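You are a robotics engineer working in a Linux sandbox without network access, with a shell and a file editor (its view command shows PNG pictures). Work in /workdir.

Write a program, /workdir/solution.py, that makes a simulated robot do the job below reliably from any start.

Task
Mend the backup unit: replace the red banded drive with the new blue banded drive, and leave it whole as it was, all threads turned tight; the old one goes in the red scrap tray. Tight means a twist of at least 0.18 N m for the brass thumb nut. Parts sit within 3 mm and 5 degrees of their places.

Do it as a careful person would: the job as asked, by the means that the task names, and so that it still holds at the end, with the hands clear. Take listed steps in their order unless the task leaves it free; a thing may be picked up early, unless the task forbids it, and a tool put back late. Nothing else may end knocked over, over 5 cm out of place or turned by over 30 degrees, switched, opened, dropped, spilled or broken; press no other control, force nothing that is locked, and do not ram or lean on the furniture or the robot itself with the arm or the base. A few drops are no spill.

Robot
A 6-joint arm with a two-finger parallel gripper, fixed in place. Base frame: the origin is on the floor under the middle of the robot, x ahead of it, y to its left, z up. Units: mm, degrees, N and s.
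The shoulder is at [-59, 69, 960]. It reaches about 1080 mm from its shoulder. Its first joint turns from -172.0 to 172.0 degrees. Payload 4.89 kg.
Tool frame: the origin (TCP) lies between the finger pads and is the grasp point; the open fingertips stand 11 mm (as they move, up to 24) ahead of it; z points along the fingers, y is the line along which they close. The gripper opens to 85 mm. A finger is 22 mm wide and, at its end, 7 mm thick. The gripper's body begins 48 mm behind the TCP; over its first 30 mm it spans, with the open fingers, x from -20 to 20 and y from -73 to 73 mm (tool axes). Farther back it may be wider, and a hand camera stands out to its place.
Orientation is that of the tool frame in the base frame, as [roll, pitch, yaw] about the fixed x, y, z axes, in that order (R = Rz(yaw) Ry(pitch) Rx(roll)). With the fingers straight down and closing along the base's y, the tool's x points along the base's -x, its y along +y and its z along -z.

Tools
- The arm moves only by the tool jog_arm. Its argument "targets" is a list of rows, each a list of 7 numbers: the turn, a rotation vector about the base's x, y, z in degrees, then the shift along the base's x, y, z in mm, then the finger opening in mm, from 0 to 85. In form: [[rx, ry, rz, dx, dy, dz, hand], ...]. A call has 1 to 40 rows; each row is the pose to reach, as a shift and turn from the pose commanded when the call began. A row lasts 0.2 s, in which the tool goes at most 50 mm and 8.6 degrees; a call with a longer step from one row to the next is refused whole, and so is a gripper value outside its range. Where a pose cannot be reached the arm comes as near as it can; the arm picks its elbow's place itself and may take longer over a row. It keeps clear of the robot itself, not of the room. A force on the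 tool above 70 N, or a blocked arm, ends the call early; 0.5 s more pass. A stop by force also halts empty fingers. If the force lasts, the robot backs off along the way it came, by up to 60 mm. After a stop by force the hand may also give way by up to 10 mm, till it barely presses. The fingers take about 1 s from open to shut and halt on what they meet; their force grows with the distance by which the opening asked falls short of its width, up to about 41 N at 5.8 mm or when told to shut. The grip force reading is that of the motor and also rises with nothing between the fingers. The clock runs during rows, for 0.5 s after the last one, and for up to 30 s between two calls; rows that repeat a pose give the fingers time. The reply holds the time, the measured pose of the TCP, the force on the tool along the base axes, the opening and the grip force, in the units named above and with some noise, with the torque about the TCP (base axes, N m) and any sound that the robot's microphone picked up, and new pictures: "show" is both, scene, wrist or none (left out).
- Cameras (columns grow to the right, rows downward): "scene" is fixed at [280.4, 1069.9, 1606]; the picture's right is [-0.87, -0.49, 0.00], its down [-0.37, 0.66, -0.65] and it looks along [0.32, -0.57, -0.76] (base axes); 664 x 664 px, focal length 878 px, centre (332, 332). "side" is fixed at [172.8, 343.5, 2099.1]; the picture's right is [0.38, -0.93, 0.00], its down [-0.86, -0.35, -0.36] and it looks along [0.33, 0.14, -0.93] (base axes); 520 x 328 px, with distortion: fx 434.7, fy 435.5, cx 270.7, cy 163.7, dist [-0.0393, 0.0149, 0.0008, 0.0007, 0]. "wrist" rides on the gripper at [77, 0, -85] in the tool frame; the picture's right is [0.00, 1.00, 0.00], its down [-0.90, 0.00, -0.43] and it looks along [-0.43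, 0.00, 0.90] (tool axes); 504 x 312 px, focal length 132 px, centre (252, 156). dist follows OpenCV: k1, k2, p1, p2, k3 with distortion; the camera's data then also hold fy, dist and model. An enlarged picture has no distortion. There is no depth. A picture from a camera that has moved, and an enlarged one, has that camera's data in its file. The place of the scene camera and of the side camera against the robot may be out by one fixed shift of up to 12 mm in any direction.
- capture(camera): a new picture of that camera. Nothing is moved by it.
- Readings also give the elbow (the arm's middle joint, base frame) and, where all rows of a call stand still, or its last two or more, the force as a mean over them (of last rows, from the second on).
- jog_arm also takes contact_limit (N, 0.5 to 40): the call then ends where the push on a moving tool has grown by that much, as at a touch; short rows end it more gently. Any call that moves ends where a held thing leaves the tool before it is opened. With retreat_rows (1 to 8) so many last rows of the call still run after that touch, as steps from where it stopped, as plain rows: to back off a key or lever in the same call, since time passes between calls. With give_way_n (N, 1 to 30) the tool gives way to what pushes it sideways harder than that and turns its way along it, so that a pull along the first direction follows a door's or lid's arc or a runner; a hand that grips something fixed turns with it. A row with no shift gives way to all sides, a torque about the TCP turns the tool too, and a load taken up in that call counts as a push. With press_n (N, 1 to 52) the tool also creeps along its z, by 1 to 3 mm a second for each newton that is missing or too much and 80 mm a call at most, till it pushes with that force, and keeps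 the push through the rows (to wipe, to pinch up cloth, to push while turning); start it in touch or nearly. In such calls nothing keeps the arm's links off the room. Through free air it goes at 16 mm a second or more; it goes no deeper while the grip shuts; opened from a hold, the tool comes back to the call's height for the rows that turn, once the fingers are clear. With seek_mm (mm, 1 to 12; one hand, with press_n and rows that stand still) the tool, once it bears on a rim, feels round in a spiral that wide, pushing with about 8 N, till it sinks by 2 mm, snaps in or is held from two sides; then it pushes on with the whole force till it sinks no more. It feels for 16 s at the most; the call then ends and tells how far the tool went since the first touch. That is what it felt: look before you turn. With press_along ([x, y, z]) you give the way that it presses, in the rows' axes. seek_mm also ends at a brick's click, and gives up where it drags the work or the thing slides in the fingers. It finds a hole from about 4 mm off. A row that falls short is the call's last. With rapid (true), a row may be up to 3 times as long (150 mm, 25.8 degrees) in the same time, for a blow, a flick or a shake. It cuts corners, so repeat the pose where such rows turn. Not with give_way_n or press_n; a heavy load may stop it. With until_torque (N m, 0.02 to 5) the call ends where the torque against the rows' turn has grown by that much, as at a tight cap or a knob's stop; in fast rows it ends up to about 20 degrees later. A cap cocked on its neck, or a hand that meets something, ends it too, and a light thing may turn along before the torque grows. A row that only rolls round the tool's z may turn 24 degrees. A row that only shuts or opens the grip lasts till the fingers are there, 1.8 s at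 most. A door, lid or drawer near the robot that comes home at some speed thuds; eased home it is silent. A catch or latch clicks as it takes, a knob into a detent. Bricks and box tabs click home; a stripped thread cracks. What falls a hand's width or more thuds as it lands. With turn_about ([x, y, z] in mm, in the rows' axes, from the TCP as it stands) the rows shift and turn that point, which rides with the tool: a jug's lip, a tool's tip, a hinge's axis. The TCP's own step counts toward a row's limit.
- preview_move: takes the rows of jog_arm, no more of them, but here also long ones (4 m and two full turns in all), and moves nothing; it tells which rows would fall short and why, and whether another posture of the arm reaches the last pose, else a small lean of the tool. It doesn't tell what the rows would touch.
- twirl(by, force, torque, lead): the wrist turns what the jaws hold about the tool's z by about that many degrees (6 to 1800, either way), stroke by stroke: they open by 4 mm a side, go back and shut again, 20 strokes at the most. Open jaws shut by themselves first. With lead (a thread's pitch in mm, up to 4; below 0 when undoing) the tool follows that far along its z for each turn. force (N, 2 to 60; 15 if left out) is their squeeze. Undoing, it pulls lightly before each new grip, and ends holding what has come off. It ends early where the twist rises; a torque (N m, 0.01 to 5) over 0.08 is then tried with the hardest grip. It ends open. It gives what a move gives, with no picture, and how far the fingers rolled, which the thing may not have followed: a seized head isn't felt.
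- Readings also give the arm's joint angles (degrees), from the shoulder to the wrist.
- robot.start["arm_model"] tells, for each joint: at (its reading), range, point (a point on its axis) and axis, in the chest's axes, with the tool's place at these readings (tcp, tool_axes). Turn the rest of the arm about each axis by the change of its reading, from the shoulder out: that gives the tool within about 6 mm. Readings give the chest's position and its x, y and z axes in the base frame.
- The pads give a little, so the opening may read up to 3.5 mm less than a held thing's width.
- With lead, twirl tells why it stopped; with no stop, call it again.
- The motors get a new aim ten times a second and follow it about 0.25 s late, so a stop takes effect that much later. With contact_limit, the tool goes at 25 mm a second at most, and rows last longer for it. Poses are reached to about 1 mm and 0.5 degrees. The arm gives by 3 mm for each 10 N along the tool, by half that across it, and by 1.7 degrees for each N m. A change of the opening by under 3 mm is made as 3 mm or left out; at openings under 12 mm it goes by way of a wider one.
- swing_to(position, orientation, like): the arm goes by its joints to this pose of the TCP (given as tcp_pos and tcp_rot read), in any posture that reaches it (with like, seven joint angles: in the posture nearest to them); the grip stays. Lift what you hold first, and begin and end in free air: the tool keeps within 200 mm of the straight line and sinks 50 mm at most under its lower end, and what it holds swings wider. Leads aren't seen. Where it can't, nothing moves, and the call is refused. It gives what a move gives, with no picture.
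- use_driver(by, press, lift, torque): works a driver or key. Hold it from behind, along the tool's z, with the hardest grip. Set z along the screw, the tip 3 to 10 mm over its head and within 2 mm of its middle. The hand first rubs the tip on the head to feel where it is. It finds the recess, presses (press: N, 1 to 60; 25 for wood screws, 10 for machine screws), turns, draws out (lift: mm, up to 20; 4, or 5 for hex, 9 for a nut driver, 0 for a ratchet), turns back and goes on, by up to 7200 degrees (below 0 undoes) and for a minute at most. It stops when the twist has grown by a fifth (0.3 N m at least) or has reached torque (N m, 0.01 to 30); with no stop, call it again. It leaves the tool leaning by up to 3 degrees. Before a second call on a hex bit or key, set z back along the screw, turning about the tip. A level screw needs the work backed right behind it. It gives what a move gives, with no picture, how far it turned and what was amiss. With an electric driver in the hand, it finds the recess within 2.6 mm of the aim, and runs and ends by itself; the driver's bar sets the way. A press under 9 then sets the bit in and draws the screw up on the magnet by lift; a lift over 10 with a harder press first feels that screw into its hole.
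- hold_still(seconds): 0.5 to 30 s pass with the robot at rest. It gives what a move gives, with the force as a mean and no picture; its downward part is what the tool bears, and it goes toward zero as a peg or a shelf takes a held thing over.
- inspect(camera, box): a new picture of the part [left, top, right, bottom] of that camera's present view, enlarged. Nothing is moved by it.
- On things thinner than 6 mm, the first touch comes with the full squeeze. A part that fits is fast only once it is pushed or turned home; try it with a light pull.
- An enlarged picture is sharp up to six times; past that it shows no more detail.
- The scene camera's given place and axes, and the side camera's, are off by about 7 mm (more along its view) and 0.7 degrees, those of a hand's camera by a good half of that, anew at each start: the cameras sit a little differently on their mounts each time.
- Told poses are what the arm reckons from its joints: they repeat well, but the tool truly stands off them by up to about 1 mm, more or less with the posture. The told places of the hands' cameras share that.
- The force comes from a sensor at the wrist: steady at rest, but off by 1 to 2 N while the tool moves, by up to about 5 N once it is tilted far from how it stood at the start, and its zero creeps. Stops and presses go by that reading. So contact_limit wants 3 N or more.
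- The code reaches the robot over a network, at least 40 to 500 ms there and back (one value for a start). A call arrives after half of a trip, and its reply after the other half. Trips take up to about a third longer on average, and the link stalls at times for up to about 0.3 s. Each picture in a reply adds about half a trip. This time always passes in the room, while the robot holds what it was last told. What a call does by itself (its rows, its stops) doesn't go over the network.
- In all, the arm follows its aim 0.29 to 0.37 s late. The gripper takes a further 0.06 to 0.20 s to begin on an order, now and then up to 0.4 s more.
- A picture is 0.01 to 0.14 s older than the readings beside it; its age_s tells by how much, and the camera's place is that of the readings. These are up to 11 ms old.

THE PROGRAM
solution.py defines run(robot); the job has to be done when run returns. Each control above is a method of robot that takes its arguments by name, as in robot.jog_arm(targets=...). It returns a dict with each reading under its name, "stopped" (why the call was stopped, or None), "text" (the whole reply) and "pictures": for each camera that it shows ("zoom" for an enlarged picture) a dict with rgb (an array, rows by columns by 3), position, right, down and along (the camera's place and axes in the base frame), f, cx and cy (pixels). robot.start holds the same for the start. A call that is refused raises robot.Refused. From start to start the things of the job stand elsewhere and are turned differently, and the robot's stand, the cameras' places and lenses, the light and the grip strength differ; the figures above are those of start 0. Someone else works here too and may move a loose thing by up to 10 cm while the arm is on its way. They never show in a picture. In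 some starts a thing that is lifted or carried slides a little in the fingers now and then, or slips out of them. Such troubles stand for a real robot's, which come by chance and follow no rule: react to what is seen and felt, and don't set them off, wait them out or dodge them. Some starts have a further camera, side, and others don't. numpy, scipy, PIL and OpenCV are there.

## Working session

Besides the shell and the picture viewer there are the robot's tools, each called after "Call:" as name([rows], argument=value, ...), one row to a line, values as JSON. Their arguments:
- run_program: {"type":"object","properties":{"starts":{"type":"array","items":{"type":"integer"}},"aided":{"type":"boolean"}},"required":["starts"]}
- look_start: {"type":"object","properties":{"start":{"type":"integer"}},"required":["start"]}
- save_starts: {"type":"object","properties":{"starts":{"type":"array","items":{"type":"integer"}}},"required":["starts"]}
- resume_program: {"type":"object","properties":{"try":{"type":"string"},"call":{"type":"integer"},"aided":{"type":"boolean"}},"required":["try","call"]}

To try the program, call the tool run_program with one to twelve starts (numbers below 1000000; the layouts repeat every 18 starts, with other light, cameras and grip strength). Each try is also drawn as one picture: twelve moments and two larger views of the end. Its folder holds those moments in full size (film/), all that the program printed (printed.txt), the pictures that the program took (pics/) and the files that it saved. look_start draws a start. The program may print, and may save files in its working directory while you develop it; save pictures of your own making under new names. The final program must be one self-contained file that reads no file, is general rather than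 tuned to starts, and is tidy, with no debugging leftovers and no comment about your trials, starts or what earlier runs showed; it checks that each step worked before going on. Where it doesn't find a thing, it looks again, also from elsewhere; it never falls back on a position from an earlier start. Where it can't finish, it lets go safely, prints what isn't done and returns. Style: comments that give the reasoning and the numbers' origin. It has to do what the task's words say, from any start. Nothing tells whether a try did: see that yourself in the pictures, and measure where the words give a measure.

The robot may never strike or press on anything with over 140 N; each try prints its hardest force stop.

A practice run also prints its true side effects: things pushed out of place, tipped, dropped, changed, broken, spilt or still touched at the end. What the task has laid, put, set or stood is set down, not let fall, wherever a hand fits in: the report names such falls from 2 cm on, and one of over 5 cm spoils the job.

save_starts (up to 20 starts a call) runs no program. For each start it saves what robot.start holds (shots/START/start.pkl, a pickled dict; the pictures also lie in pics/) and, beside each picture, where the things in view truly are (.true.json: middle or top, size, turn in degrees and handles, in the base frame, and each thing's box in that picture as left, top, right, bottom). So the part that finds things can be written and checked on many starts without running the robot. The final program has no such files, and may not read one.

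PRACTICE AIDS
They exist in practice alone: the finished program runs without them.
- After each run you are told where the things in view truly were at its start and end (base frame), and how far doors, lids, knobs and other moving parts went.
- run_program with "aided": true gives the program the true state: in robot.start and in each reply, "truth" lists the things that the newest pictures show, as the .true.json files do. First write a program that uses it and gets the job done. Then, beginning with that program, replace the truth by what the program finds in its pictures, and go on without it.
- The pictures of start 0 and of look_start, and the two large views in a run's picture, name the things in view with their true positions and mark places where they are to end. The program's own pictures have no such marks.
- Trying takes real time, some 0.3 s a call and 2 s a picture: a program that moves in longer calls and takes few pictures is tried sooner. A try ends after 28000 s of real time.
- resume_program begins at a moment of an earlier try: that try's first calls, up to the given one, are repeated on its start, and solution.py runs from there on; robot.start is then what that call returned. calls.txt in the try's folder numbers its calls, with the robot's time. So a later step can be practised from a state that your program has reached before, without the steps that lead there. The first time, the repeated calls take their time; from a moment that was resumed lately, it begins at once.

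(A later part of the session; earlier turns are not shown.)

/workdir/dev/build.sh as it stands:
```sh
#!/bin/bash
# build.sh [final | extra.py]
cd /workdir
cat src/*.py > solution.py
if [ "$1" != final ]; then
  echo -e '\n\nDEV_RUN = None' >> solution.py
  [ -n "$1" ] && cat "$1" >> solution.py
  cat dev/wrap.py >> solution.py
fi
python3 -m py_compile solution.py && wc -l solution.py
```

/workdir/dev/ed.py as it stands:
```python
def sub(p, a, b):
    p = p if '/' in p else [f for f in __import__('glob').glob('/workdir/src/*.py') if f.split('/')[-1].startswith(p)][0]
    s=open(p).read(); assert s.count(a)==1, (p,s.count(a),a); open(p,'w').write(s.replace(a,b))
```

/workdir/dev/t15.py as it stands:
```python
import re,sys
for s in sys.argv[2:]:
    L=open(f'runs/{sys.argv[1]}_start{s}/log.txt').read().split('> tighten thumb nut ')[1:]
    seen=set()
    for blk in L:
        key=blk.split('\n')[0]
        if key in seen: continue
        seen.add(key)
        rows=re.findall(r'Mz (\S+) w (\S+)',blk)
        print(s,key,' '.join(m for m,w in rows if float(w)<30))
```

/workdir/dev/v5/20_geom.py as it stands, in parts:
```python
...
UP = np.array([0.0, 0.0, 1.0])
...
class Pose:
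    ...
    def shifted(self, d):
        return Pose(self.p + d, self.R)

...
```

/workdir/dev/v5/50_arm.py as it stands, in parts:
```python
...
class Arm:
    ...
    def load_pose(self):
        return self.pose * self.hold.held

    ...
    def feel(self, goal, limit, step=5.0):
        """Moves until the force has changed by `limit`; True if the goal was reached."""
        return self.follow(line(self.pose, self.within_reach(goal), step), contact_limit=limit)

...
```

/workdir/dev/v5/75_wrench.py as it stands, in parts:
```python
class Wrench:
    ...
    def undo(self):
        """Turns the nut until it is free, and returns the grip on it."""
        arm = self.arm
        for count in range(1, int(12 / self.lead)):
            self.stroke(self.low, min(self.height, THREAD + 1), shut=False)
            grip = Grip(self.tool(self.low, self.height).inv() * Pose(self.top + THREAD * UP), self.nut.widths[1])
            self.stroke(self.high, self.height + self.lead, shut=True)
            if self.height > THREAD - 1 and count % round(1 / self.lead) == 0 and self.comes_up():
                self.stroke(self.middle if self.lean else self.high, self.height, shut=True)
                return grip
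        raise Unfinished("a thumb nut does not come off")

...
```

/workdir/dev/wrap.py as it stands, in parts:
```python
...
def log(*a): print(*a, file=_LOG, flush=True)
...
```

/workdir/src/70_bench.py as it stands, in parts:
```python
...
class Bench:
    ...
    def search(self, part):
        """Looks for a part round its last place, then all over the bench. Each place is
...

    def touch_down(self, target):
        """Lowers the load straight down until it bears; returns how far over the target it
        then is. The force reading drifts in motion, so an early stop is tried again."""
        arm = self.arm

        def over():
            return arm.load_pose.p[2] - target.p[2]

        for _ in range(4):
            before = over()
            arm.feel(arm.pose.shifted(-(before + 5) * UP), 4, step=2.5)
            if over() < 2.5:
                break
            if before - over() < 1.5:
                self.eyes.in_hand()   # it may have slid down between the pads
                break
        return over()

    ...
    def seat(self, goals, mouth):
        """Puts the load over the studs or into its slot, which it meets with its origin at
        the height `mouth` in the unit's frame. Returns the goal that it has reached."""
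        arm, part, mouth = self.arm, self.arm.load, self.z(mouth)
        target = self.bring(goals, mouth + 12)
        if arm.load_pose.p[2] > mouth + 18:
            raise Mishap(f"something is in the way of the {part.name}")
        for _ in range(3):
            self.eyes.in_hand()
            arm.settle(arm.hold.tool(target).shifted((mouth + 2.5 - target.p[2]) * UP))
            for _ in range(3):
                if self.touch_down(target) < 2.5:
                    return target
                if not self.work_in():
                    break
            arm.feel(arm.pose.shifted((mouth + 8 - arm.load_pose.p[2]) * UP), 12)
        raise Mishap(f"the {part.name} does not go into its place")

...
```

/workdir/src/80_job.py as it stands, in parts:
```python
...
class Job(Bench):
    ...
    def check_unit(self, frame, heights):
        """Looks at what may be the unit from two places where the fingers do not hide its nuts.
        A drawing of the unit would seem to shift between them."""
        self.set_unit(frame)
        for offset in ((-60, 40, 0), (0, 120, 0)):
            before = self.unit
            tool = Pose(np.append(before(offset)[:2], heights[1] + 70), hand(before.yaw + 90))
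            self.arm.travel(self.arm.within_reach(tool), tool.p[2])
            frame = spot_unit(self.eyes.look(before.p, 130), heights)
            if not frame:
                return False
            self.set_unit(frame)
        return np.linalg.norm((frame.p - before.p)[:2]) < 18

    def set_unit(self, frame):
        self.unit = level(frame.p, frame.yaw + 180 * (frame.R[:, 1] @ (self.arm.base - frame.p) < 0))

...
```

Call:
run_program(starts=[120,121,122,123,124,126,129,130,135,137,138,140], aided=false)

```text
start 120: the program ran to its end; ended at 948 s after 419 calls; force stops 0; side effects: none; picture: runs/030_start120/film.png
truly, at the start (base frame, mm): silver unit lid middle [515.0, 704.0, 859.0], turned -90.0 degrees; blue banded drive middle [515.0, 874.0, 800.0], turned -90.0 degrees; brass thumb nut middle [515.0, 766.0, 883.0], turned -90.0 degrees; brass thumb nut middle [515.0, 642.0, 883.0], turned -90.0 degrees; red scrap tray top [515.0, 499.0, 754.0], turned 90.0 degrees; black plug middle [350.0, 146.0, 745.0], turned 0.0 degrees; white plug middle [402.0, 146.0, 744.0], turned 0.0 degrees; blue plug middle [298.0, 148.0, 746.0], turned 0.0 degrees; red plug middle [246.0, 146.0, 745.0], turned 0.0 degrees; red scrap tray middle [515.0, 499.0, 763.0], turned -90.0 degrees; mini computer middle [545.0, 61.0, 770.0], turned -90.0 degrees; teal staff t-shirt middle [711.0, 266.0, 796.0], its own corners (two of the hem, then the upper outer ends) [[622.0, 292.0, 746.0], [671.0, 274.0, 745.0], [614.0, 207.0, 759.0], [643.0, 217.0, 745.0]], the middle of its top edge [749.0, 269.0, 840.0], 10% lying open
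truly, at the end (base frame, mm): silver unit lid middle [515.0, 704.0, 858.0], turned -90.0 degrees; blue banded drive middle [515.0, 704.0, 810.0], turned -90.0 degrees; brass thumb nut middle [515.0, 766.0, 883.0], turned 92.0 degrees; brass thumb nut middle [515.0, 642.0, 883.0], turned 11.0 degrees; red banded drive middle [515.0, 497.0, 759.0], turned -67.0 degrees; red scrap tray top [515.0, 499.0, 754.0], turned 90.0 degrees; backup unit middle [515.0, 704.0, 817.0], turned -90.0 degrees; repair parts board middle [570.0, 704.0, 760.0], turned -90.0 degrees; red scrap tray middle [515.0, 499.0, 763.0], turned -90.0 degrees; backup unit leaflet middle [835.0, 827.0, 873.0], turned -88.0 degrees
The drive is replaced, the unit is closed and both nuts are tight.

start 121: the program ran to its end; ended at 832 s after 403 calls; force stops 0; side effects: none; picture: runs/030_start121/film.png
truly, at the start (base frame, mm): silver unit lid middle [515.0, 604.0, 859.0], turned -90.0 degrees; blue banded drive middle [515.0, 774.0, 800.0], turned -90.0 degrees; brass thumb nut middle [515.0, 666.0, 883.0], turned -90.0 degrees; brass thumb nut middle [515.0, 542.0, 883.0], turned -90.0 degrees; red scrap tray top [515.0, 399.0, 754.0], turned 90.0 degrees
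truly, at the end (base frame, mm): silver unit lid middle [515.0, 603.0, 858.0], turned -90.0 degrees; blue banded drive middle [515.0, 604.0, 810.0], turned -90.0 degrees; brass thumb nut middle [515.0, 666.0, 883.0], turned 9.0 degrees; brass thumb nut middle [515.0, 542.0, 883.0], turned 19.0 degrees; red banded drive middle [515.0, 400.0, 759.0], turned -67.0 degrees; red scrap tray top [515.0, 399.0, 754.0], turned 90.0 degrees; backup unit middle [515.0, 604.0, 817.0], turned -90.0 degrees; repair parts board middle [570.0, 604.0, 760.0], turned -90.0 degrees; red scrap tray middle [515.0, 399.0, 763.0], turned -90.0 degrees; backup unit leaflet middle [868.0, 560.0, 873.0], turned -93.0 degrees
Trying again: the clamp bar is not where it was.
The drive is replaced, the unit is closed and both nuts are tight.

start 122: the program ran to its end; ended at 911 s after 399 calls; force stops 0; side effects: none; picture: runs/030_start122/film.png
truly, at the start (base frame, mm): silver unit lid middle [565.0, 604.0, 859.0], turned -90.0 degrees; blue banded drive middle [565.0, 774.0, 800.0], turned -90.0 degrees; brass thumb nut middle [565.0, 666.0, 883.0], turned -90.0 degrees; brass thumb nut middle [565.0, 542.0, 883.0], turned -90.0 degrees; red scrap tray top [565.0, 399.0, 754.0], turned 90.0 degrees
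truly, at the end (base frame, mm): silver unit lid middle [565.0, 604.0, 858.0], turned -90.0 degrees; blue banded drive middle [565.0, 604.0, 810.0], turned -90.0 degrees; brass thumb nut middle [565.0, 666.0, 883.0], turned 14.0 degrees; brass thumb nut middle [565.0, 542.0, 883.0], turned 8.0 degrees; red banded drive middle [565.0, 399.0, 759.0], turned -67.0 degrees; red scrap tray top [565.0, 399.0, 754.0], turned 90.0 degrees; backup unit middle [565.0, 604.0, 817.0], turned -90.0 degrees; repair parts board middle [620.0, 604.0, 760.0], turned -90.0 degrees; red scrap tray middle [565.0, 399.0, 763.0], turned -90.0 degrees; backup unit leaflet middle [882.0, 587.0, 873.0], turned -85.0 degrees
The drive is replaced, the unit is closed and both nuts are tight.

start 123: the program ran to its end; ended at 982 s after 412 calls; force stops 0; side effects: none; picture: runs/030_start123/film.png
truly, at the start (base frame, mm): silver unit lid middle [615.0, 654.0, 859.0], turned -90.0 degrees; blue banded drive middle [615.0, 824.0, 800.0], turned -90.0 degrees; brass thumb nut middle [615.0, 716.0, 883.0], turned -90.0 degrees; brass thumb nut middle [615.0, 592.0, 883.0], turned -90.0 degrees; red scrap tray top [615.0, 449.0, 754.0], turned 90.0 degrees; mini computer middle [645.0, 11.0, 770.0], turned -90.0 degrees; test console middle [645.0, -201.0, 796.0], turned -90.0 degrees; white plug middle [502.0, 96.0, 744.0], turned 0.0 degrees; black plug middle [450.0, 96.0, 745.0], turned 0.0 degrees
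truly, at the end (base frame, mm): silver unit lid middle [614.0, 654.0, 858.0], turned -90.0 degrees; blue banded drive middle [615.0, 654.0, 810.0], turned -90.0 degrees; brass thumb nut middle [615.0, 716.0, 883.0], turned -165.0 degrees; brass thumb nut middle [615.0, 592.0, 883.0], turned 15.0 degrees; red banded drive middle [616.0, 449.0, 759.0], turned -67.0 degrees; red scrap tray top [615.0, 449.0, 754.0], turned 90.0 degrees; backup unit middle [615.0, 654.0, 817.0], turned -90.0 degrees; repair parts board middle [670.0, 654.0, 760.0], turned -90.0 degrees; red scrap tray middle [615.0, 449.0, 763.0], turned -90.0 degrees; backup unit leaflet middle [962.0, 703.0, 873.0], turned -88.0 degrees
The drive is replaced, the unit is closed and both nuts are tight.

start 124: the program ran to its end; ended at 1166 s after 454 calls; force stops 0; side effects: none; picture: runs/030_start124/film.png
truly, at the start (base frame, mm): silver unit lid middle [615.0, 654.0, 859.0], turned -90.0 degrees; blue banded drive middle [615.0, 824.0, 800.0], turned -90.0 degrees; brass thumb nut middle [615.0, 716.0, 883.0], turned -90.0 degrees; brass thumb nut middle [615.0, 592.0, 883.0], turned -90.0 degrees; red scrap tray top [615.0, 449.0, 754.0], turned 90.0 degrees
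truly, at the end (base frame, mm): silver unit lid middle [615.0, 654.0, 859.0], turned -90.0 degrees; blue banded drive middle [615.0, 654.0, 810.0], turned -90.0 degrees; brass thumb nut middle [615.0, 716.0, 883.0], turned -163.0 degrees; brass thumb nut middle [615.0, 592.0, 883.0], turned 16.0 degrees; red banded drive middle [617.0, 449.0, 759.0], turned -69.0 degrees; red scrap tray top [616.0, 449.0, 754.0], turned 90.0 degrees; backup unit middle [615.0, 654.0, 817.0], turned -90.0 degrees; repair parts board middle [670.0, 654.0, 760.0], turned -90.0 degrees; red scrap tray middle [616.0, 449.0, 763.0], turned -90.0 degrees; backup unit leaflet middle [943.0, 605.0, 873.0], turned -89.0 degrees
The drive is replaced, the unit is closed and both nuts are tight.

start 126: the program ran to its end; ended at 973 s after 383 calls; force stops 0; side effects: none; picture: runs/030_start126/film.png
truly, at the start (base frame, mm): silver unit lid middle [615.0, 604.0, 859.0], turned -90.0 degrees; blue banded drive middle [615.0, 774.0, 800.0], turned -90.0 degrees; brass thumb nut middle [615.0, 666.0, 883.0], turned -90.0 degrees; brass thumb nut middle [615.0, 542.0, 883.0], turned -90.0 degrees; red scrap tray top [615.0, 399.0, 754.0], turned 90.0 degrees; mini computer middle [645.0, -39.0, 770.0], turned -90.0 degrees; white plug middle [502.0, 46.0, 744.0], turned 0.0 degrees; black plug middle [450.0, 46.0, 745.0], turned 0.0 degrees; test console middle [645.0, -251.0, 796.0], turned -90.0 degrees; blue plug middle [398.0, 48.0, 746.0], turned 0.0 degrees; red plug middle [346.0, 46.0, 745.0], turned 0.0 degrees; teal staff t-shirt middle [811.0, 166.0, 796.0], its own corners (two of the hem, then the upper outer ends) [[722.0, 192.0, 746.0],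 [771.0, 174.0, 745.0], [714.0, 107.0, 759.0], [743.0, 117.0, 745.0]], the middle of its top edge [849.0, 169.0, 840.0], 10% lying open
truly, at the end (base frame, mm): silver unit lid middle [615.0, 605.0, 858.0], turned -90.0 degrees; blue banded drive middle [615.0, 604.0, 810.0], turned -90.0 degrees; brass thumb nut middle [615.0, 666.0, 883.0], turned 19.0 degrees; brass thumb nut middle [615.0, 542.0, 883.0], turned 7.0 degrees; red banded drive middle [614.0, 399.0, 759.0], turned -67.0 degrees; red scrap tray top [615.0, 399.0, 754.0], turned 90.0 degrees; backup unit middle [615.0, 604.0, 817.0], turned -90.0 degrees; repair parts board middle [670.0, 604.0, 760.0], turned -90.0 degrees; red scrap tray middle [615.0, 399.0, 763.0], turned -90.0 degrees; backup unit leaflet middle [943.0, 535.0, 873.0], turned -81.0 degrees
The drive is replaced, the unit is closed and both nuts are tight.

start 129: the program ran to its end; ended at 828 s after 388 calls; force stops 0; side effects: none; picture: runs/030_start129/film.png
truly, at the start (base frame, mm): silver unit lid middle [515.0, 604.0, 859.0], turned -90.0 degrees; blue banded drive middle [515.0, 774.0, 800.0], turned -90.0 degrees; brass thumb nut middle [515.0, 666.0, 883.0], turned -90.0 degrees; brass thumb nut middle [515.0, 542.0, 883.0], turned -90.0 degrees; red scrap tray top [515.0, 399.0, 754.0], turned 90.0 degrees; red scrap tray middle [515.0, 399.0, 763.0], turned -90.0 degrees; backup unit middle [515.0, 604.0, 817.0], turned -90.0 degrees
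truly, at the end (base frame, mm): silver unit lid middle [515.0, 605.0, 859.0], turned -90.0 degrees; blue banded drive middle [515.0, 604.0, 810.0], turned -90.0 degrees; brass thumb nut middle [515.0, 666.0, 883.0], turned 16.0 degrees; brass thumb nut middle [515.0, 542.0, 883.0], turned 19.0 degrees; red banded drive middle [515.0, 399.0, 759.0], turned -67.0 degrees; red scrap tray top [515.0, 399.0, 754.0], turned 90.0 degrees; backup unit middle [515.0, 604.0, 817.0], turned -90.0 degrees; repair parts board middle [570.0, 604.0, 760.0], turned -90.0 degrees; red scrap tray middle [515.0, 399.0, 763.0], turned -90.0 degrees; backup unit leaflet middle [846.0, 511.0, 873.0], turned -92.0 degrees
The drive is replaced, the unit is closed and both nuts are tight.

start 130: the program ran to its end; ended at 1172 s after 442 calls; force stops 0; side effects: none; picture: runs/030_start130/film.png
truly, at the start (base frame, mm): silver unit lid middle [565.0, 704.0, 859.0], turned -90.0 degrees; blue banded drive middle [565.0, 874.0, 800.0], turned -90.0 degrees; brass thumb nut middle [565.0, 766.0, 883.0], turned -90.0 degrees; brass thumb nut middle [565.0, 642.0, 883.0], turned -90.0 degrees; red scrap tray top [565.0, 499.0, 754.0], turned 90.0 degrees
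truly, at the end (base frame, mm): silver unit lid middle [566.0, 704.0, 858.0], turned -90.0 degrees; blue banded drive middle [565.0, 704.0, 810.0], turned -90.0 degrees; brass thumb nut middle [565.0, 766.0, 883.0], turned -32.0 degrees; brass thumb nut middle [565.0, 642.0, 883.0], turned 20.0 degrees; red banded drive middle [565.0, 499.0, 759.0], turned -66.0 degrees; red scrap tray top [565.0, 499.0, 754.0], turned 90.0 degrees; backup unit middle [565.0, 704.0, 817.0], turned -90.0 degrees; repair parts board middle [621.0, 704.0, 760.0], turned -90.0 degrees; red scrap tray middle [565.0, 499.0, 763.0], turned -90.0 degrees; backup unit leaflet middle [899.0, 722.0, 873.0], turned -85.0 degrees
The drive is replaced, the unit is closed and both nuts are tight.

start 135: the program ran to its end; ended at 900 s after 389 calls; force stops 0; side effects: none; picture: runs/030_start135/film.png
truly, at the start (base frame, mm): silver unit lid middle [565.0, 654.0, 859.0], turned -90.0 degrees; blue banded drive middle [565.0, 824.0, 800.0], turned -90.0 degrees; brass thumb nut middle [565.0, 716.0, 883.0], turned -90.0 degrees; brass thumb nut middle [565.0, 592.0, 883.0], turned -90.0 degrees; red scrap tray top [565.0, 449.0, 754.0], turned 90.0 degrees; red scrap tray middle [565.0, 449.0, 763.0], turned -90.0 degrees; black plug middle [400.0, 96.0, 745.0], turned 0.0 degrees; white plug middle [452.0, 96.0, 744.0], turned 0.0 degrees; blue plug middle [348.0, 98.0, 746.0], turned 0.0 degrees; red plug middle [296.0, 96.0, 745.0], turned 0.0 degrees
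truly, at the end (base frame, mm): silver unit lid middle [565.0, 654.0, 858.0], turned -90.0 degrees; blue banded drive middle [565.0, 654.0, 810.0], turned -90.0 degrees; brass thumb nut middle [565.0, 716.0, 883.0], turned 12.0 degrees; brass thumb nut middle [565.0, 592.0, 883.0], turned 15.0 degrees; red banded drive middle [565.0, 449.0, 759.0], turned -68.0 degrees; red scrap tray top [565.0, 449.0, 754.0], turned 90.0 degrees; backup unit middle [565.0, 654.0, 817.0], turned -90.0 degrees; repair parts board middle [620.0, 654.0, 760.0], turned -90.0 degrees; red scrap tray middle [565.0, 449.0, 763.0], turned -90.0 degrees; backup unit leaflet middle [900.0, 648.0, 873.0], turned -85.0 degrees
The drive is replaced, the unit is closed and both nuts are tight.

start 137: the program ran to its end; ended at 978 s after 446 calls; force stops 0; side effects: none; picture: runs/030_start137/film.png
truly, at the start (base frame, mm): silver unit lid middle [565.0, 554.0, 859.0], turned -90.0 degrees; blue banded drive middle [565.0, 724.0, 800.0], turned -90.0 degrees; brass thumb nut middle [565.0, 616.0, 883.0], turned -90.0 degrees; brass thumb nut middle [565.0, 492.0, 883.0], turned -90.0 degrees; red scrap tray top [565.0, 349.0, 754.0], turned 90.0 degrees; backup unit middle [565.0, 554.0, 817.0], turned -90.0 degrees
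truly, at the end (base frame, mm): silver unit lid middle [565.0, 554.0, 858.0], turned -90.0 degrees; blue banded drive middle [565.0, 554.0, 810.0], turned -90.0 degrees; brass thumb nut middle [565.0, 616.0, 883.0], turned 15.0 degrees; brass thumb nut middle [565.0, 492.0, 883.0], turned 12.0 degrees; red banded drive middle [565.0, 350.0, 759.0], turned 112.0 degrees; red scrap tray top [565.0, 349.0, 754.0], turned 90.0 degrees; backup unit middle [565.0, 554.0, 817.0], turned -90.0 degrees; repair parts board middle [620.0, 554.0, 760.0], turned -90.0 degrees; red scrap tray middle [565.0, 349.0, 763.0], turned -90.0 degrees; backup unit leaflet middle [890.0, 587.0, 873.0], turned -85.0 degrees
Trying again: the red banded drive slipped out of the fingers.
Trying again: the red banded drive slipped out of the fingers.
The drive is replaced, the unit is closed and both nuts are tight.

start 138: the program ran to its end; ended at 1013 s after 480 calls; force stops 0; side effects: none; picture: runs/030_start138/film.png
truly, at the start (base frame, mm): silver unit lid middle [515.0, 704.0, 859.0], turned -90.0 degrees; blue banded drive middle [515.0, 874.0, 800.0], turned -90.0 degrees; brass thumb nut middle [515.0, 766.0, 883.0], turned -90.0 degrees; brass thumb nut middle [515.0, 642.0, 883.0], turned -90.0 degrees; red scrap tray top [515.0, 499.0, 754.0], turned 90.0 degrees
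truly, at the end (base frame, mm): silver unit lid middle [515.0, 704.0, 858.0], turned -90.0 degrees; blue banded drive middle [514.0, 704.0, 810.0], turned -90.0 degrees; brass thumb nut middle [514.0, 766.0, 883.0], turned 100.0 degrees; brass thumb nut middle [515.0, 642.0, 883.0], turned 16.0 degrees; red banded drive middle [516.0, 498.0, 759.0], turned -69.0 degrees; red scrap tray top [515.0, 499.0, 754.0], turned 90.0 degrees; backup unit middle [514.0, 704.0, 817.0], turned -90.0 degrees; repair parts board middle [570.0, 704.0, 760.0], turned -90.0 degrees; red scrap tray middle [515.0, 499.0, 763.0], turned -90.0 degrees; backup unit leaflet middle [835.0, 827.0, 873.0], turned -88.0 degrees
The drive is replaced, the unit is closed and both nuts are tight.

start 140: the program ran to its end; ended at 851 s after 423 calls; force stops 0; side effects: none; picture: runs/030_start140/film.png
truly, at the start (base frame, mm): silver unit lid middle [565.0, 604.0, 859.0], turned -90.0 degrees; blue banded drive middle [565.0, 774.0, 800.0], turned -90.0 degrees; brass thumb nut middle [565.0, 666.0, 883.0], turned -90.0 degrees; brass thumb nut middle [565.0, 542.0, 883.0], turned -90.0 degrees; red scrap tray top [565.0, 399.0, 754.0], turned 90.0 degrees; black plug middle [400.0, 46.0, 745.0], turned 0.0 degrees; blue plug middle [348.0, 48.0, 746.0], turned 0.0 degrees; white plug middle [452.0, 46.0, 744.0], turned 0.0 degrees; red plug middle [296.0, 46.0, 745.0], turned 0.0 degrees; red scrap tray middle [565.0, 399.0, 763.0], turned -90.0 degrees; mini computer middle [595.0, -39.0, 770.0], turned -90.0 degrees
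truly, at the end (base frame, mm): silver unit lid middle [566.0, 604.0, 859.0], turned -90.0 degrees; blue banded drive middle [565.0, 604.0, 810.0], turned -90.0 degrees; brass thumb nut middle [565.0, 666.0, 883.0], turned 12.0 degrees; brass thumb nut middle [565.0, 542.0, 883.0], turned 15.0 degrees; red banded drive middle [565.0, 399.0, 759.0], turned -68.0 degrees; red scrap tray top [565.0, 399.0, 754.0], turned 90.0 degrees; backup unit middle [565.0, 604.0, 817.0], turned -90.0 degrees; repair parts board middle [620.0, 604.0, 760.0], turned -90.0 degrees; red scrap tray middle [565.0, 399.0, 763.0], turned -90.0 degrees; backup unit leaflet middle [882.0, 587.0, 873.0], turned -85.0 degrees
Trying again: the thumb nut slipped out of the fingers.
The drive is replaced, the unit is closed and both nuts are tight.
```

```bash
cd /workdir; python3 - <<'E'
import glob,re,collections
R=collections.defaultdict(list); W=collections.Counter()
for f in sorted(glob.glob('runs/030*/log.txt')):
    L=open(f).read().split('\n'); step='';part=''
    for i,l in enumerate(L):
        if l.startswith('>'):
            w=l.split('[')[0].split(); W[w[1]]+=1
            step=' '.join(w[1:])
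        m=re.search(r'(fit|ident)\d+ share (\S+)',l)
        if m:
            nx=L[i+1].split()[1] if L[i+1].startswith('   <') else '-'
            R[step+' / '+nx].append(float(m.group(2)))
for k,v in R.items(): print('%-48s n%3d'%(k,len(v)),sorted(v)[:5])
print({k:W[k] for k in ('work_in','drag','search','touch_down','run_down')})
E
python3 dev/t15.py 030 120 121 122 123 124 126 129 130 135 137 138 140 | awk '{print $1,$2,NF-2,$(NF-1),$NF}' | paste - - - -
```

```text
survey / -                                       n 24 [0.86, 0.88, 0.9, 0.9, 0.91]
calibrate / -                                    n144 [0.7, 0.75, 0.75, 0.83, 0.83]
nut_height thumb nut / confirm                   n 72 [0.71, 0.71, 0.72, 0.73, 0.73]
lift thumb nut / in_hand                         n 49 [0.72, 0.73, 0.73, 0.75, 0.79]
take lid / confirm                               n 48 [0.84, 0.84, 0.85, 0.86, 0.87]
lift lid / in_hand                               n 24 [0.73, 0.78, 0.78, 0.79, 0.79]
take clamp bar / confirm                         n 48 [0.3, 0.89, 0.9, 0.9, 0.9]
lift clamp bar / in_hand                         n 24 [0.94, 0.95, 0.96, 0.97, 0.97]
drive_in_tray / drive_in_tray                    n 26 [0.56, 0.66, 0.66, 0.67, 0.68]
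take red banded drive / confirm                  n 24 [0.48, 0.49, 0.51, 0.52, 0.53]
lift red banded drive / in_hand                  n 13 [0.81, 0.81, 0.82, 0.82, 0.83]
drive_in_tray / -                                n 12 [1.0, 1.0, 1.0, 1.0, 1.0]
take blue banded drive / confirm                 n 22 [0.47, 0.57, 0.61, 0.63, 0.65]
lift blue banded drive / in_hand                 n 12 [0.64, 0.67, 0.73, 0.76, 0.76]
bring blue banded drive / in_hand                n 12 [0.67, 0.68, 0.72, 0.74, 0.76]
bring clamp bar / in_hand                        n 12 [0.96, 0.97, 0.97, 0.97, 0.98]
release clamp bar / confirm                      n 12 [0.9, 0.91, 0.92, 0.92, 0.93]
bring lid / in_hand                              n 12 [0.77, 0.78, 0.79, 0.79, 0.8]
release lid / confirm                            n 12 [0.88, 0.88, 0.88, 0.89, 0.9]
take thumb nut / confirm                         n 50 [0.86, 0.88, 0.89, 0.92, 0.93]
bring thumb nut / in_hand                        n 24 [0.74, 0.94, 0.94, 0.95, 0.97]
examine clamp bar / examine                      n  1 [1.0]
examine clamp bar / confirm                      n  2 [1.0, 1.0]
touch_down clamp bar / in_hand                   n  1 [0.99]
examine blue banded drive / examine              n  1 [0.63]
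examine blue banded drive / confirm              n  2 [0.69, 0.84]
touch_down blue banded drive / in_hand           n  8 [0.55, 0.59, 0.61, 0.61, 0.63]
work_in blue banded drive / in_hand              n  3 [0.64, 0.66, 0.67]
touch_down thumb nut / in_hand                   n  1 [0.76]
examine red banded drive / examine               n  2 [0.88, 0.93]
examine red banded drive / confirm               n  4 [0.53, 0.64, 0.84, 0.88]
examine thumb nut / examine                      n  1 [1.0]
touch_down lid / in_hand                         n  1 [0.81]
{'work_in': 10, 'drag': 0, 'search': 5, 'touch_down': 130, 'run_down': 24}
120 [-62.0] 10 0.49 0.50	120 [62.0] 7 0.37 0.43	121 [-62.0] 6 0.35 0.39	121 [62.0] 3 0.37 0.48
122 [-62.0] 8 0.33 0.38	122 [62.0] 8 0.35 0.42	123 [-62.0] 6 0.37 0.43	123 [62.0] 3 0.42 0.45
124 [-62.0] 6 0.38 0.40	124 [62.0] 3 0.25 0.26	126 [-62.0] 8 0.45 0.42	126 [62.0] 6 0.33 0.40
129 [-62.0] 6 0.35 0.39	129 [62.0] 8 0.32 0.38	130 [-62.0] 6 0.37 0.39	130 [62.0] 7 0.36 0.41
135 [-62.0] 7 0.35 0.46	135 [62.0] 9 0.36 0.44	137 [-62.0] 6 0.41 0.44	137 [62.0] 7 0.42 0.40
138 [-62.0] 8 0.38 0.39	138 [62.0] 5 0.32 0.42	140 [-62.0] 6 0.34 0.39	140 [62.0] 8 0.33 0.41
```

```bash
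cd /workdir; dev/build.sh final; awk 'length>120{print FILENAME": "FNR": "length}' solution.py; python3 - <<'E'
import ast,re,collections
src=open('/workdir/solution.py').read(); t=ast.parse(src)
names=collections.Counter(re.findall(r'[A-Za-z_]\w*',src))
for n in ast.walk(t):
    if isinstance(n,(ast.FunctionDef,ast.ClassDef)) and names[n.name]<2: print('unused def',n.name)
    if isinstance(n,ast.Name) and isinstance(n.ctx,ast.Store) and names[n.id]<2: print('unused',n.id)
    if isinstance(n,ast.Attribute) and isinstance(n.ctx,ast.Store) and len(re.findall(r'\.'+n.attr+r'\b',src))<2: print('unused attr',n.attr)
    if isinstance(n,ast.FunctionDef):
        st={x.id for x in ast.walk(n) if isinstance(x,ast.Name) and isinstance(x.ctx,ast.Store)}|{a.arg for a in n.args.args}
        ld={x.id for x in ast.walk(n) if isinstance(x,ast.Name) and isinstance(x.ctx,ast.Load)}
        u=st-ld-{'self','_'}
        if u: print('local',n.name,u)
E
grep -n -i -E 'trial|start [0-9]|run [0-9]|debug|truth|open\(|layout' solution.py
```

```text
1907 solution.py
local bore_shape {'eye'}
unused def __call__
unused def __mul__
local play {'eye'}
local lettering {'disc', 'view'}
local undo {'arm'}
```

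```bash
cd /workdir; cat dev/t15.py; tail -24 runs/030_start124/log.txt | cut -c1-130; f=$(grep -l 'examine blue' runs/030*/log.txt); echo $f; grep -A2 '< calibrate' $f | tail -2 | cut -c1-140; grep -c '> work_in' runs/030*/log.txt | tr '\n' ' '
```

```text
import re,sys
for s in sys.argv[2:]:
    L=open(f'runs/{sys.argv[1]}_start{s}/log.txt').read().split('> tighten thumb nut ')[1:]
    seen=set()
    for blk in L:
        key=blk.split('\n')[0]
        if key in seen: continue
        seen.add(key)
        rows=re.findall(r'Mz (\S+) w (\S+)',blk)
        print(s,key,' '.join(m for m,w in rows if float(w)<30))
  #434 t1130.7 [615.1 592.3 901.5] [179.9, -0.2, -113.6] F [-1.4 -0.2  0.6] Mz 0.30 w 25.2  
  #435 t1132.1 [615.1 592.3 901.4] [-180.0, -0.2, -117.6] F [-1.4  0.   0.7] Mz 0.38 w 25.2  
  #436 t1133.7 [615.1 592.3 901.4] [180.0, -0.2, -121.4] F [-1.6 -0.4  0.8] Mz 0.40 w 25.2  
  #437 t1135.5 [615.2 592.3 901.4] [179.9, -0.2, -122.1] F [-1.8 -0.1  0.6] Mz 0.01 w 38.5  
  #438 t1137.0 [615.2 592.3 901.4] [179.9, -0.2, -143.3] F [-0.9  0.   0. ] Mz 0.01 w 38.5  
  #439 t1138.6 [615.  592.2 932.2] [179.9, -0.1, -143.2] F [-1.4 -0.1  0.1] Mz 0.01 w 38.5  
> tighten thumb nut [62.0]
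  #440 t1140.1 [615.1 592.3 935. ] [179.9, -0.2, -143.2] F [-1.6 -0.3  0.1] Mz 0.01 w 38.5  
  #441 t1142.2 [611.1 711.5 935.2] [-179.7, 19.9, -127.5] F [-2.2 -0.3  0.7] Mz -0.07 w 38.5  
  #442 t1144.7 [610.7 712.5 904. ] [-179.7, 20.0, -127.6] F [-2.6 -0.2  1.5] Mz -0.08 w 38.5  
  #443 t1146.2 [611.4 711.6 903.9] [179.8, 20.1, -128.3] F [-2.3 -0.5  1.5] Mz -0.08 w 38.5  
  #444 t1147.6 [611.4 711.4 902.9] [179.8, 20.1, -127.8] F [-2.4 -0.5  1.3] Mz -0.08 w 38.5  
  #445 t1149.2 [611.2 712.7 904.1] [-179.7, 20.0, -127.6] F [-2.2 -0.7  1.5] Mz -0.06 w 38.5  
  #446 t1151.7 [615.7 711.4 904.1] [-179.8, 20.3, -82.4] F [-2.  -0.4  1.2] Mz -0.12 w 38.5  
  #447 t1153.6 [614.7 711.6 904. ] [-179.8, 20.3, -85.9] F [-1.   1.2  1.6] Mz 0.17 w 25.5  
  #448 t1155.1 [614.4 711.5 904. ] [-179.8, 20.3, -89.6] F [-1.9 -1.   0.5] Mz 0.25 w 25.5  
  #449 t1156.6 [614.2 711.7 904. ] [-179.9, 20.2, -93.7] F [-1.1 -0.6  1.3] Mz 0.26 w 25.5  
  #450 t1158.5 [614.  711.8 903.9] [-179.9, 20.2, -94.4] F [-1.6 -0.6  1. ] Mz -0.10 w 37.5  
  #451 t1160.6 [611.5 712.8 904.3] [180.0, 20.0, -127.3] F [-2.2  0.1  1.3] Mz -0.09 w 37.5  
  #452 t1162.1 [610.9 711.6 934.3] [180.0, 20.0, -127.8] F [-1.6  0.   0. ] Mz -0.07 w 37.5  
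> clear_hand  [120.0]
  #453 t1163.8 [610.9 711.6 934.3] [180.0, 20.0, -127.8] F [-1.6 -0.   0.1] Mz -0.08 w 51.5  
  #454 t1165.5 [ 611.3  711.7 1013.9] [180.0, 20.0, -127.8] F [-2.4 -0.8  0.6] Mz -0.08 w 51.5  
END
runs/030_start124/log.txt
    fit13 share 0.92 moved [ 3.4 -5.7  0. ] rv[0.  0.  1.7] -> [618.1 446.6 776.7] yaw -88.0 tilt 0.0  (0.1s)
    fit14 share 0.70 moved [ 2.8 -0.9  0. ] rv[0. 0. 0.] -> [602.9 824.3 850.7] yaw 90.3 tilt 0.0  (0.1s)
runs/030_start120/log.txt:0 runs/030_start121/log.txt:0 runs/030_start122/log.txt:0 runs/030_start123/log.txt:0 runs/030_start124/log.txt:3 runs/030_start126/log.txt:0 runs/030_start129/log.txt:0 runs/030_start130/log.txt:1 runs/030_start135/log.txt:0 runs/030_start137/log.txt:0 runs/030_start138/log.txt:6 runs/030_start140/log.txt:0 
```

```bash
cd /workdir; grep -A12 '^> fit_new_drive' runs/030_start124/log.txt | cut -c1-160;  python3 - <<'E'
import cv2, numpy as np,re
L=open('runs/030_start124/log.txt').read(); n=int(re.search(r'ident(\d+)',L).group(1))
ims=[cv2.imread(f'runs/030_start124/f{k}.jpg') for k in ('014_0','%03d_0'%n,'%03d_1'%n)]
ims.insert(1,cv2.resize(ims[0][50:206,252:504],None,fx=2,fy=2,interpolation=cv2.INTER_CUBIC))
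g=np.vstack([np.hstack(ims[:2]),np.hstack(ims[2:])])
cv2.imwrite('/tmp/a.png',cv2.resize(g,None,fx=1.3,fy=1.3))
E
```

```text
> fit_new_drive  []
> take blue banded drive []
> search blue banded drive []
  #192 t508.6 [ 629.7  574.5 1003.4] [-180.0, 0.2, -179.5] F [-0.5  0.4  0. ] Mz 0.01 w 78.5  
  #195 t513.5 [ 591.3  685.4 1003.8] [-179.9, -0.2, -180.0] F [ 0.  -0.2  0.4] Mz 0.02 w 78.5  
> examine blue banded drive []
  #198 t517.5 [567.2 731.3 933.6] [179.9, 0.1, -179.5] F [0.  0.8 0. ] Mz 0.01 w 78.5  
  #201 t522.1 [620.7 691.3 933.7] [-180.0, 0.1, 180.0] F [-0.8  0.6  0.6] Mz 0.02 w 78.5  
    ident31 share 0.63 moved [3.1 1.7 0.2] rv[-0.   0.   0.3] -> [615.3 825.  850.7] yaw 90.4 tilt 0.0  (10.5s)
   < examine [615.3 825.  850.7] yaw 90.4 tilt 0.0 TRUE 
   < choose w70 goal [614.8 654.3 865.7] yaw 90.3 tilt 0.0 tool 30@90
  #204 t536.2 [620.6 691.5 935.7] [-180.0, 0.1, 180.0] F [-0.8  0.4 -0.2] Mz 0.00 w 85.2  
  #205 t539.9 [615.6 820.8 936. ] [-179.9, -30.1, 90.7] F [-1.2  0.4  1.6] Mz -0.12 w 85.2  
```

View /tmp/a.png

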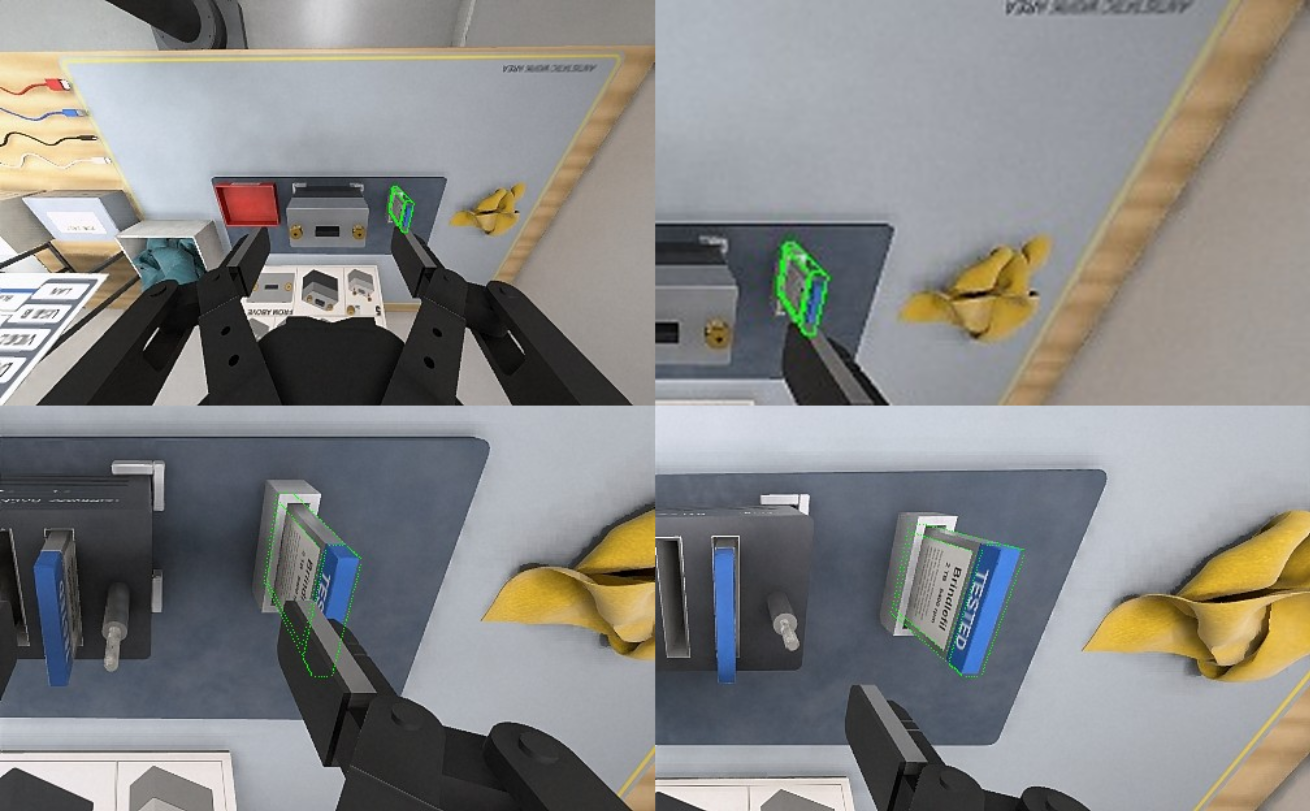

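```bash
cd /workdir; python3 - <<'E'
exec(open('/workdir/dev/ed.py').read())
sub('80','''        """Looks at what may be the unit from two places where the fingers do not hide its nuts.
        A drawing of the unit would seem to shift between them."""
        self.set_unit(frame)
        for offset in ((-60, 40, 0), (0, 120, 0)):
''','''        """Looks at what may be the unit from two places where the fingers hide nothing on the
        board. A drawing of the unit would seem to shift between them."""
        self.set_unit(frame)
        for offset in ((-80, 30, 0), (0, 80, 0)):
''')
sub('75','''        """Turns the nut until it is free, and returns the grip on it."""
        arm = self.arm
''','''        """Turns the nut until it is free, and returns the grip on it."""
''')
E
for s in 124 138; do awk '/^> seat blue/{f=1} /^> release blue/{f=0} f' runs/030_start$s/log.txt | awk '/^> work_in/{w=1;n=0} /< work_in/{w=0; print "   (" n " moves)"} w&&/#/{n++; next} {print}' | grep -v ' fit[0-9]' | cut -c1-150 | sed 's/stopped in row.*/STOP/; s/TRUE//' ; echo; done | head -90
```

```text
> seat blue banded drive [32.0]
> bring blue banded drive [937.7]
   < choose w70 goal [614.8 654.3 865.7] yaw 90.3 tilt 0.0 tool 30@90
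  #218 t566.6 [615.5 649.9 928.2] [-179.9, -30.1, 89.7] F [-1.4  0.   0.8] Mz -0.14 w 70.0  
  #219 t567.8 [615.4 650.3 925.9] [-179.9, -30.1, 89.8] F [-0.9 -0.1  0.9] Mz -0.09 w 70.0  
   < in_hand held [10.3 -1.  -8.9] rv[-173.6    1.   -46.5] at [614.5 654.9 938.4] yaw 90.5 tilt 0.2  
  #222 t571.4 [616.1 649.5 915.7] [179.8, -29.6, 89.4] F [-0.9  0.3  0.7] Mz -0.09 w 70.0  
  #223 t572.9 [615.7 649.9 914.7] [179.6, -30.3, 90.0] F [-0.8 -0.1  1.2] Mz -0.09 w 70.0  
> touch_down blue banded drive []
  #224 t575.4 [614.8 649.9 901.7] [179.9, -30.3, 89.9] F [-1.6  0.5  0.3] Mz -0.06 w 70.0 STOP
  #225 t576.9 [614.8 649.9 901.8] [179.8, -30.3, 89.9] F [-2.   0.5  0.2] Mz -0.07 w 70.0 STOP
   < in_hand held [10.5 -1.  -9.1] rv[-173.6    1.   -46.5] at [613.8 654.3 915. ] yaw 90.5 tilt 0.3  
   < touch_down 49.25
> work_in blue banded drive []
   (3 moves)
   < work_in 1.0
> touch_down blue banded drive []
  #231 t584.6 [615.3 650.  896.6] [-179.8, -30.1, 90.3] F [-2.   0.3 -0.2] Mz -0.07 w 70.0 STOP
  #232 t586.2 [615.1 650.3 893.9] [-179.9, -30.1, 90.3] F [-2.   0.1 -0.2] Mz -0.10 w 70.0 STOP
  #233 t587.6 [615.1 650.2 893.1] [-179.9, -30.0, 90.3] F [-2.8  0.   0.2] Mz -0.12 w 70.0 STOP
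   < in_hand held [10.5 -1.  -9.1] rv[173.9  -1.1  46.6] at [614.  654.7 906.5] yaw 91.1 tilt 0.1  
   < touch_down 40.82
> work_in blue banded drive []
   (2 moves)
   < work_in 1.0
> touch_down blue banded drive []
  #238 t593.9 [615.5 650.2 890.6] [-179.5, -30.1, 90.1] F [-0.6  0.6  0.1] Mz -0.06 w 70.0 STOP
   < in_hand held [10.4 -1.2 -9.1] rv[173.5  -1.5  46.5] at [613.9 654.5 903.7] yaw 91.2 tilt 0.6  
   < touch_down 37.95
> work_in blue banded drive []
   (4 moves)
   < work_in 1.0
  #245 t603.8 [616.2 650.7 920.5] [179.8, -30.0, 89.5] F [-0.6  0.5  0.3] Mz -0.09 w 70.0  
   < in_hand held [ 9.9 -1.5 -8.4] rv[173.4  -1.5  46.5] at [614.8 655.1 932.8] yaw 90.2 tilt 0.8  
  #248 t607.5 [616.4 649.4 916. ] [-179.1, -29.8, 89.3] F [-0.1  0.7  0.8] Mz -0.05 w 70.0  
  #249 t609.0 [615.6 650.7 916.1] [-179.2, -29.8, 88.8] F [-0.4  0.9  1.1] Mz -0.06 w 70.0  
  #250 t610.5 [616.5 649.3 915.7] [-178.9, -30.2, 89.1] F [0.1 0.7 0.9] Mz -0.02 w 70.0  
> touch_down blue banded drive []
  #251 t614.9 [615.9 650.  878.3] [-178.8, -30.2, 89.1] F [-0.2  0.2  0.6] Mz -0.05 w 70.0 STOP
  #252 t617.3 [615.6 649.6 865.1] [-179.3, -30.4, 89.4] F [-0.9  2.   0.2] Mz -0.05 w 70.0 STOP
  #253 t619.8 [615.5 649.6 848.9] [-179.3, -30.4, 89.5] F [-1.4 -0.3  1. ] Mz -0.10 w 70.0  
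   < touch_down -4.5

> seat blue banded drive [32.0]
> bring blue banded drive [936.4]
   < choose w70 goal [515.  703.7 864.4] yaw 89.7 tilt 0.0 tool 25@89
  #206 t468.5 [515.1 699.9 926.9] [179.9, -25.2, 89.8] F [-1.3  1.  -3.1] Mz -0.07 w 70.0  
  #207 t469.4 [515.  700.3 923.3] [-179.7, -24.8, 89.1] F [-0.1  1.3 -1.8] Mz 0.00 w 70.0  
   < in_hand held [  8.8   0.2 -10.4] rv[-175.7    0.3  -38.9] at [515.3 703.9 936.2] yaw 89.4 tilt 0.2  
  #210 t471.7 [514.4 699.7 914.2] [-179.8, -24.9, 89.6] F [-0.3  0.8 -2.3] Mz -0.02 w 70.0  
  #211 t472.8 [514.9 700.4 913.8] [179.9, -25.2, 89.8] F [ 0.   1.2 -2.5] Mz -0.01 w 70.0  
> touch_down blue banded drive []
  #212 t474.6 [515.  700.2 903. ] [179.9, -25.2, 89.8] F [-0.2  1.4 -2.8] Mz -0.01 w 70.0 STOP
  #213 t475.8 [514.8 700.  901.8] [179.9, -25.2, 89.7] F [-0.4  0.6 -2.5] Mz -0.04 w 70.0 STOP
   < in_hand held [  8.9   0.1 -10.6] rv[-175.6    0.3  -38.9] at [514.9 703.6 915.1] yaw 90.0 tilt 0.1  
   < touch_down 50.74
> work_in blue banded drive []
   (8 moves)
   < work_in 1.0
> touch_down blue banded drive []
  #224 t485.2 [515.7 700.3 898.6] [-179.8, -25.0, 90.1] F [-0.8  1.5 -3.2] Mz -0.07 w 70.0 STOP
  #225 t487.6 [515.4 700.2 882.2] [-179.8, -25.1, 90.0] F [ 0.5  0.3 -2.6] Mz -0.01 w 70.0 STOP
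  #226 t490.0 [515.6 700.4 865.6] [-179.8, -25.0, 89.9] F [-0.9  0.1 -2.9] Mz -0.07 w 70.0 STOP
  #227 t491.5 [515.4 700.3 859.6] [-179.8, -25.0, 90.0] F [ 0.  -0.6 -3.1] Mz -0.02 w 70.0 STOP
   < touch_down 8.53
> work_in blue banded drive []
   (3 moves)
   < work_in 1.0
> touch_down blue banded drive []
  #231 t495.2 [515.6 700.2 857.8] [-179.8, -25.0, 90.0] F [ 0.6  0.8 -2.9] Mz 0.02 w 70.0 STOP
   < in_hand held [  8.7   0.1 -10.4] rv[-175.6    0.2  -38.9] at [515.7 703.6 870.9] yaw 90.2 tilt 0.3  
   < touch_down 6.5
> work_in blue banded drive []
   (6 moves)
   < work_in 1.0
  #240 t504.9 [515.7 700.8 919.7] [179.7, -25.1, 90.6] F [-0.5  0.8 -3.2] Mz -0.04 w 70.0  
   < in_hand held [  8.6   0.1 -10.1] rv[-175.7    0.   -38.9] at [515.7 704.3 932.2] yaw 90.5 tilt 0.2  
  #243 t507.2 [514.8 699.6 914.5] [179.8, -25.0, 89.6] F [-0.2  0.9 -2.1] Mz -0.01 w 70.0  
  #244 t508.3 [514.8 699.7 914.1] [179.8, -25.1, 89.6] F [-0.4  0.8 -2. ] Mz -0.02 w 70.0  
  #245 t509.4 [515.8 700.4 913.9] [-179.9, -24.7, 89.9] F [-0.2  1.3 -3. ] Mz -0.02 w 70.0  
> touch_down blue banded drive []
  #246 t511.3 [515.3 700.9 902.6] [-179.9, -24.6, 89.9] F [ 0.1  0.9 -2.8] Mz 0.00 w 70.0 STOP
  #247 t512.3 [515.4 700.9 902.4] [-179.9, -24.7, 89.9] F [-0.6  1.5 -3.6] Mz -0.04 w 70.0 STOP
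   < in_hand held [  8.7   0.2 -10.3] rv[-175.6   -0.1  -38.9] at [515.5 704.5 915.4] yaw 89.9 tilt 0.4  
   < touch_down 51.03
> work_in blue banded drive []
   (2 moves)
   < work_in 1.0
> touch_down blue banded drive []
  #252 t518.5 [515.7 701.  873.8] [-179.8, -24.6, 89.9] F [-1.3  0.5 -3.1] Mz -0.08 w 70.0 STOP
```

```bash
cd /workdir; python3 - <<'E'
exec(open('/workdir/dev/ed.py').read())
sub('70','''    def touch_down(self, target):
        """Lowers the load straight down until it bears; returns how far over the target it
        then is. The force reading drifts in motion, so an early stop is tried again."""
''','''    def touch_down(self, target, guided=0):
        """Lowers the load straight down until it bears; returns how far over the target it
        then is. The force reading drifts in motion, so an early stop is tried again. Under
        the height `guided` the load rubs on slot or studs, and may be pushed harder."""
''')
sub('70','''            arm.feel(arm.pose.shifted(-(before + 5) * UP), 4, step=2.5)
''','''            limit = 10 if arm.load_pose.p[2] < guided else 4
            arm.feel(arm.pose.shifted(-(before + 5) * UP), limit, step=2.5)
''')
sub('70','''                if self.touch_down(target) < 2.5:
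''','''                if self.touch_down(target, mouth - 6) < 2.5:
''')
E
dev/build.sh; cp -r src dev/v6
```

```text
2013 solution.py
```

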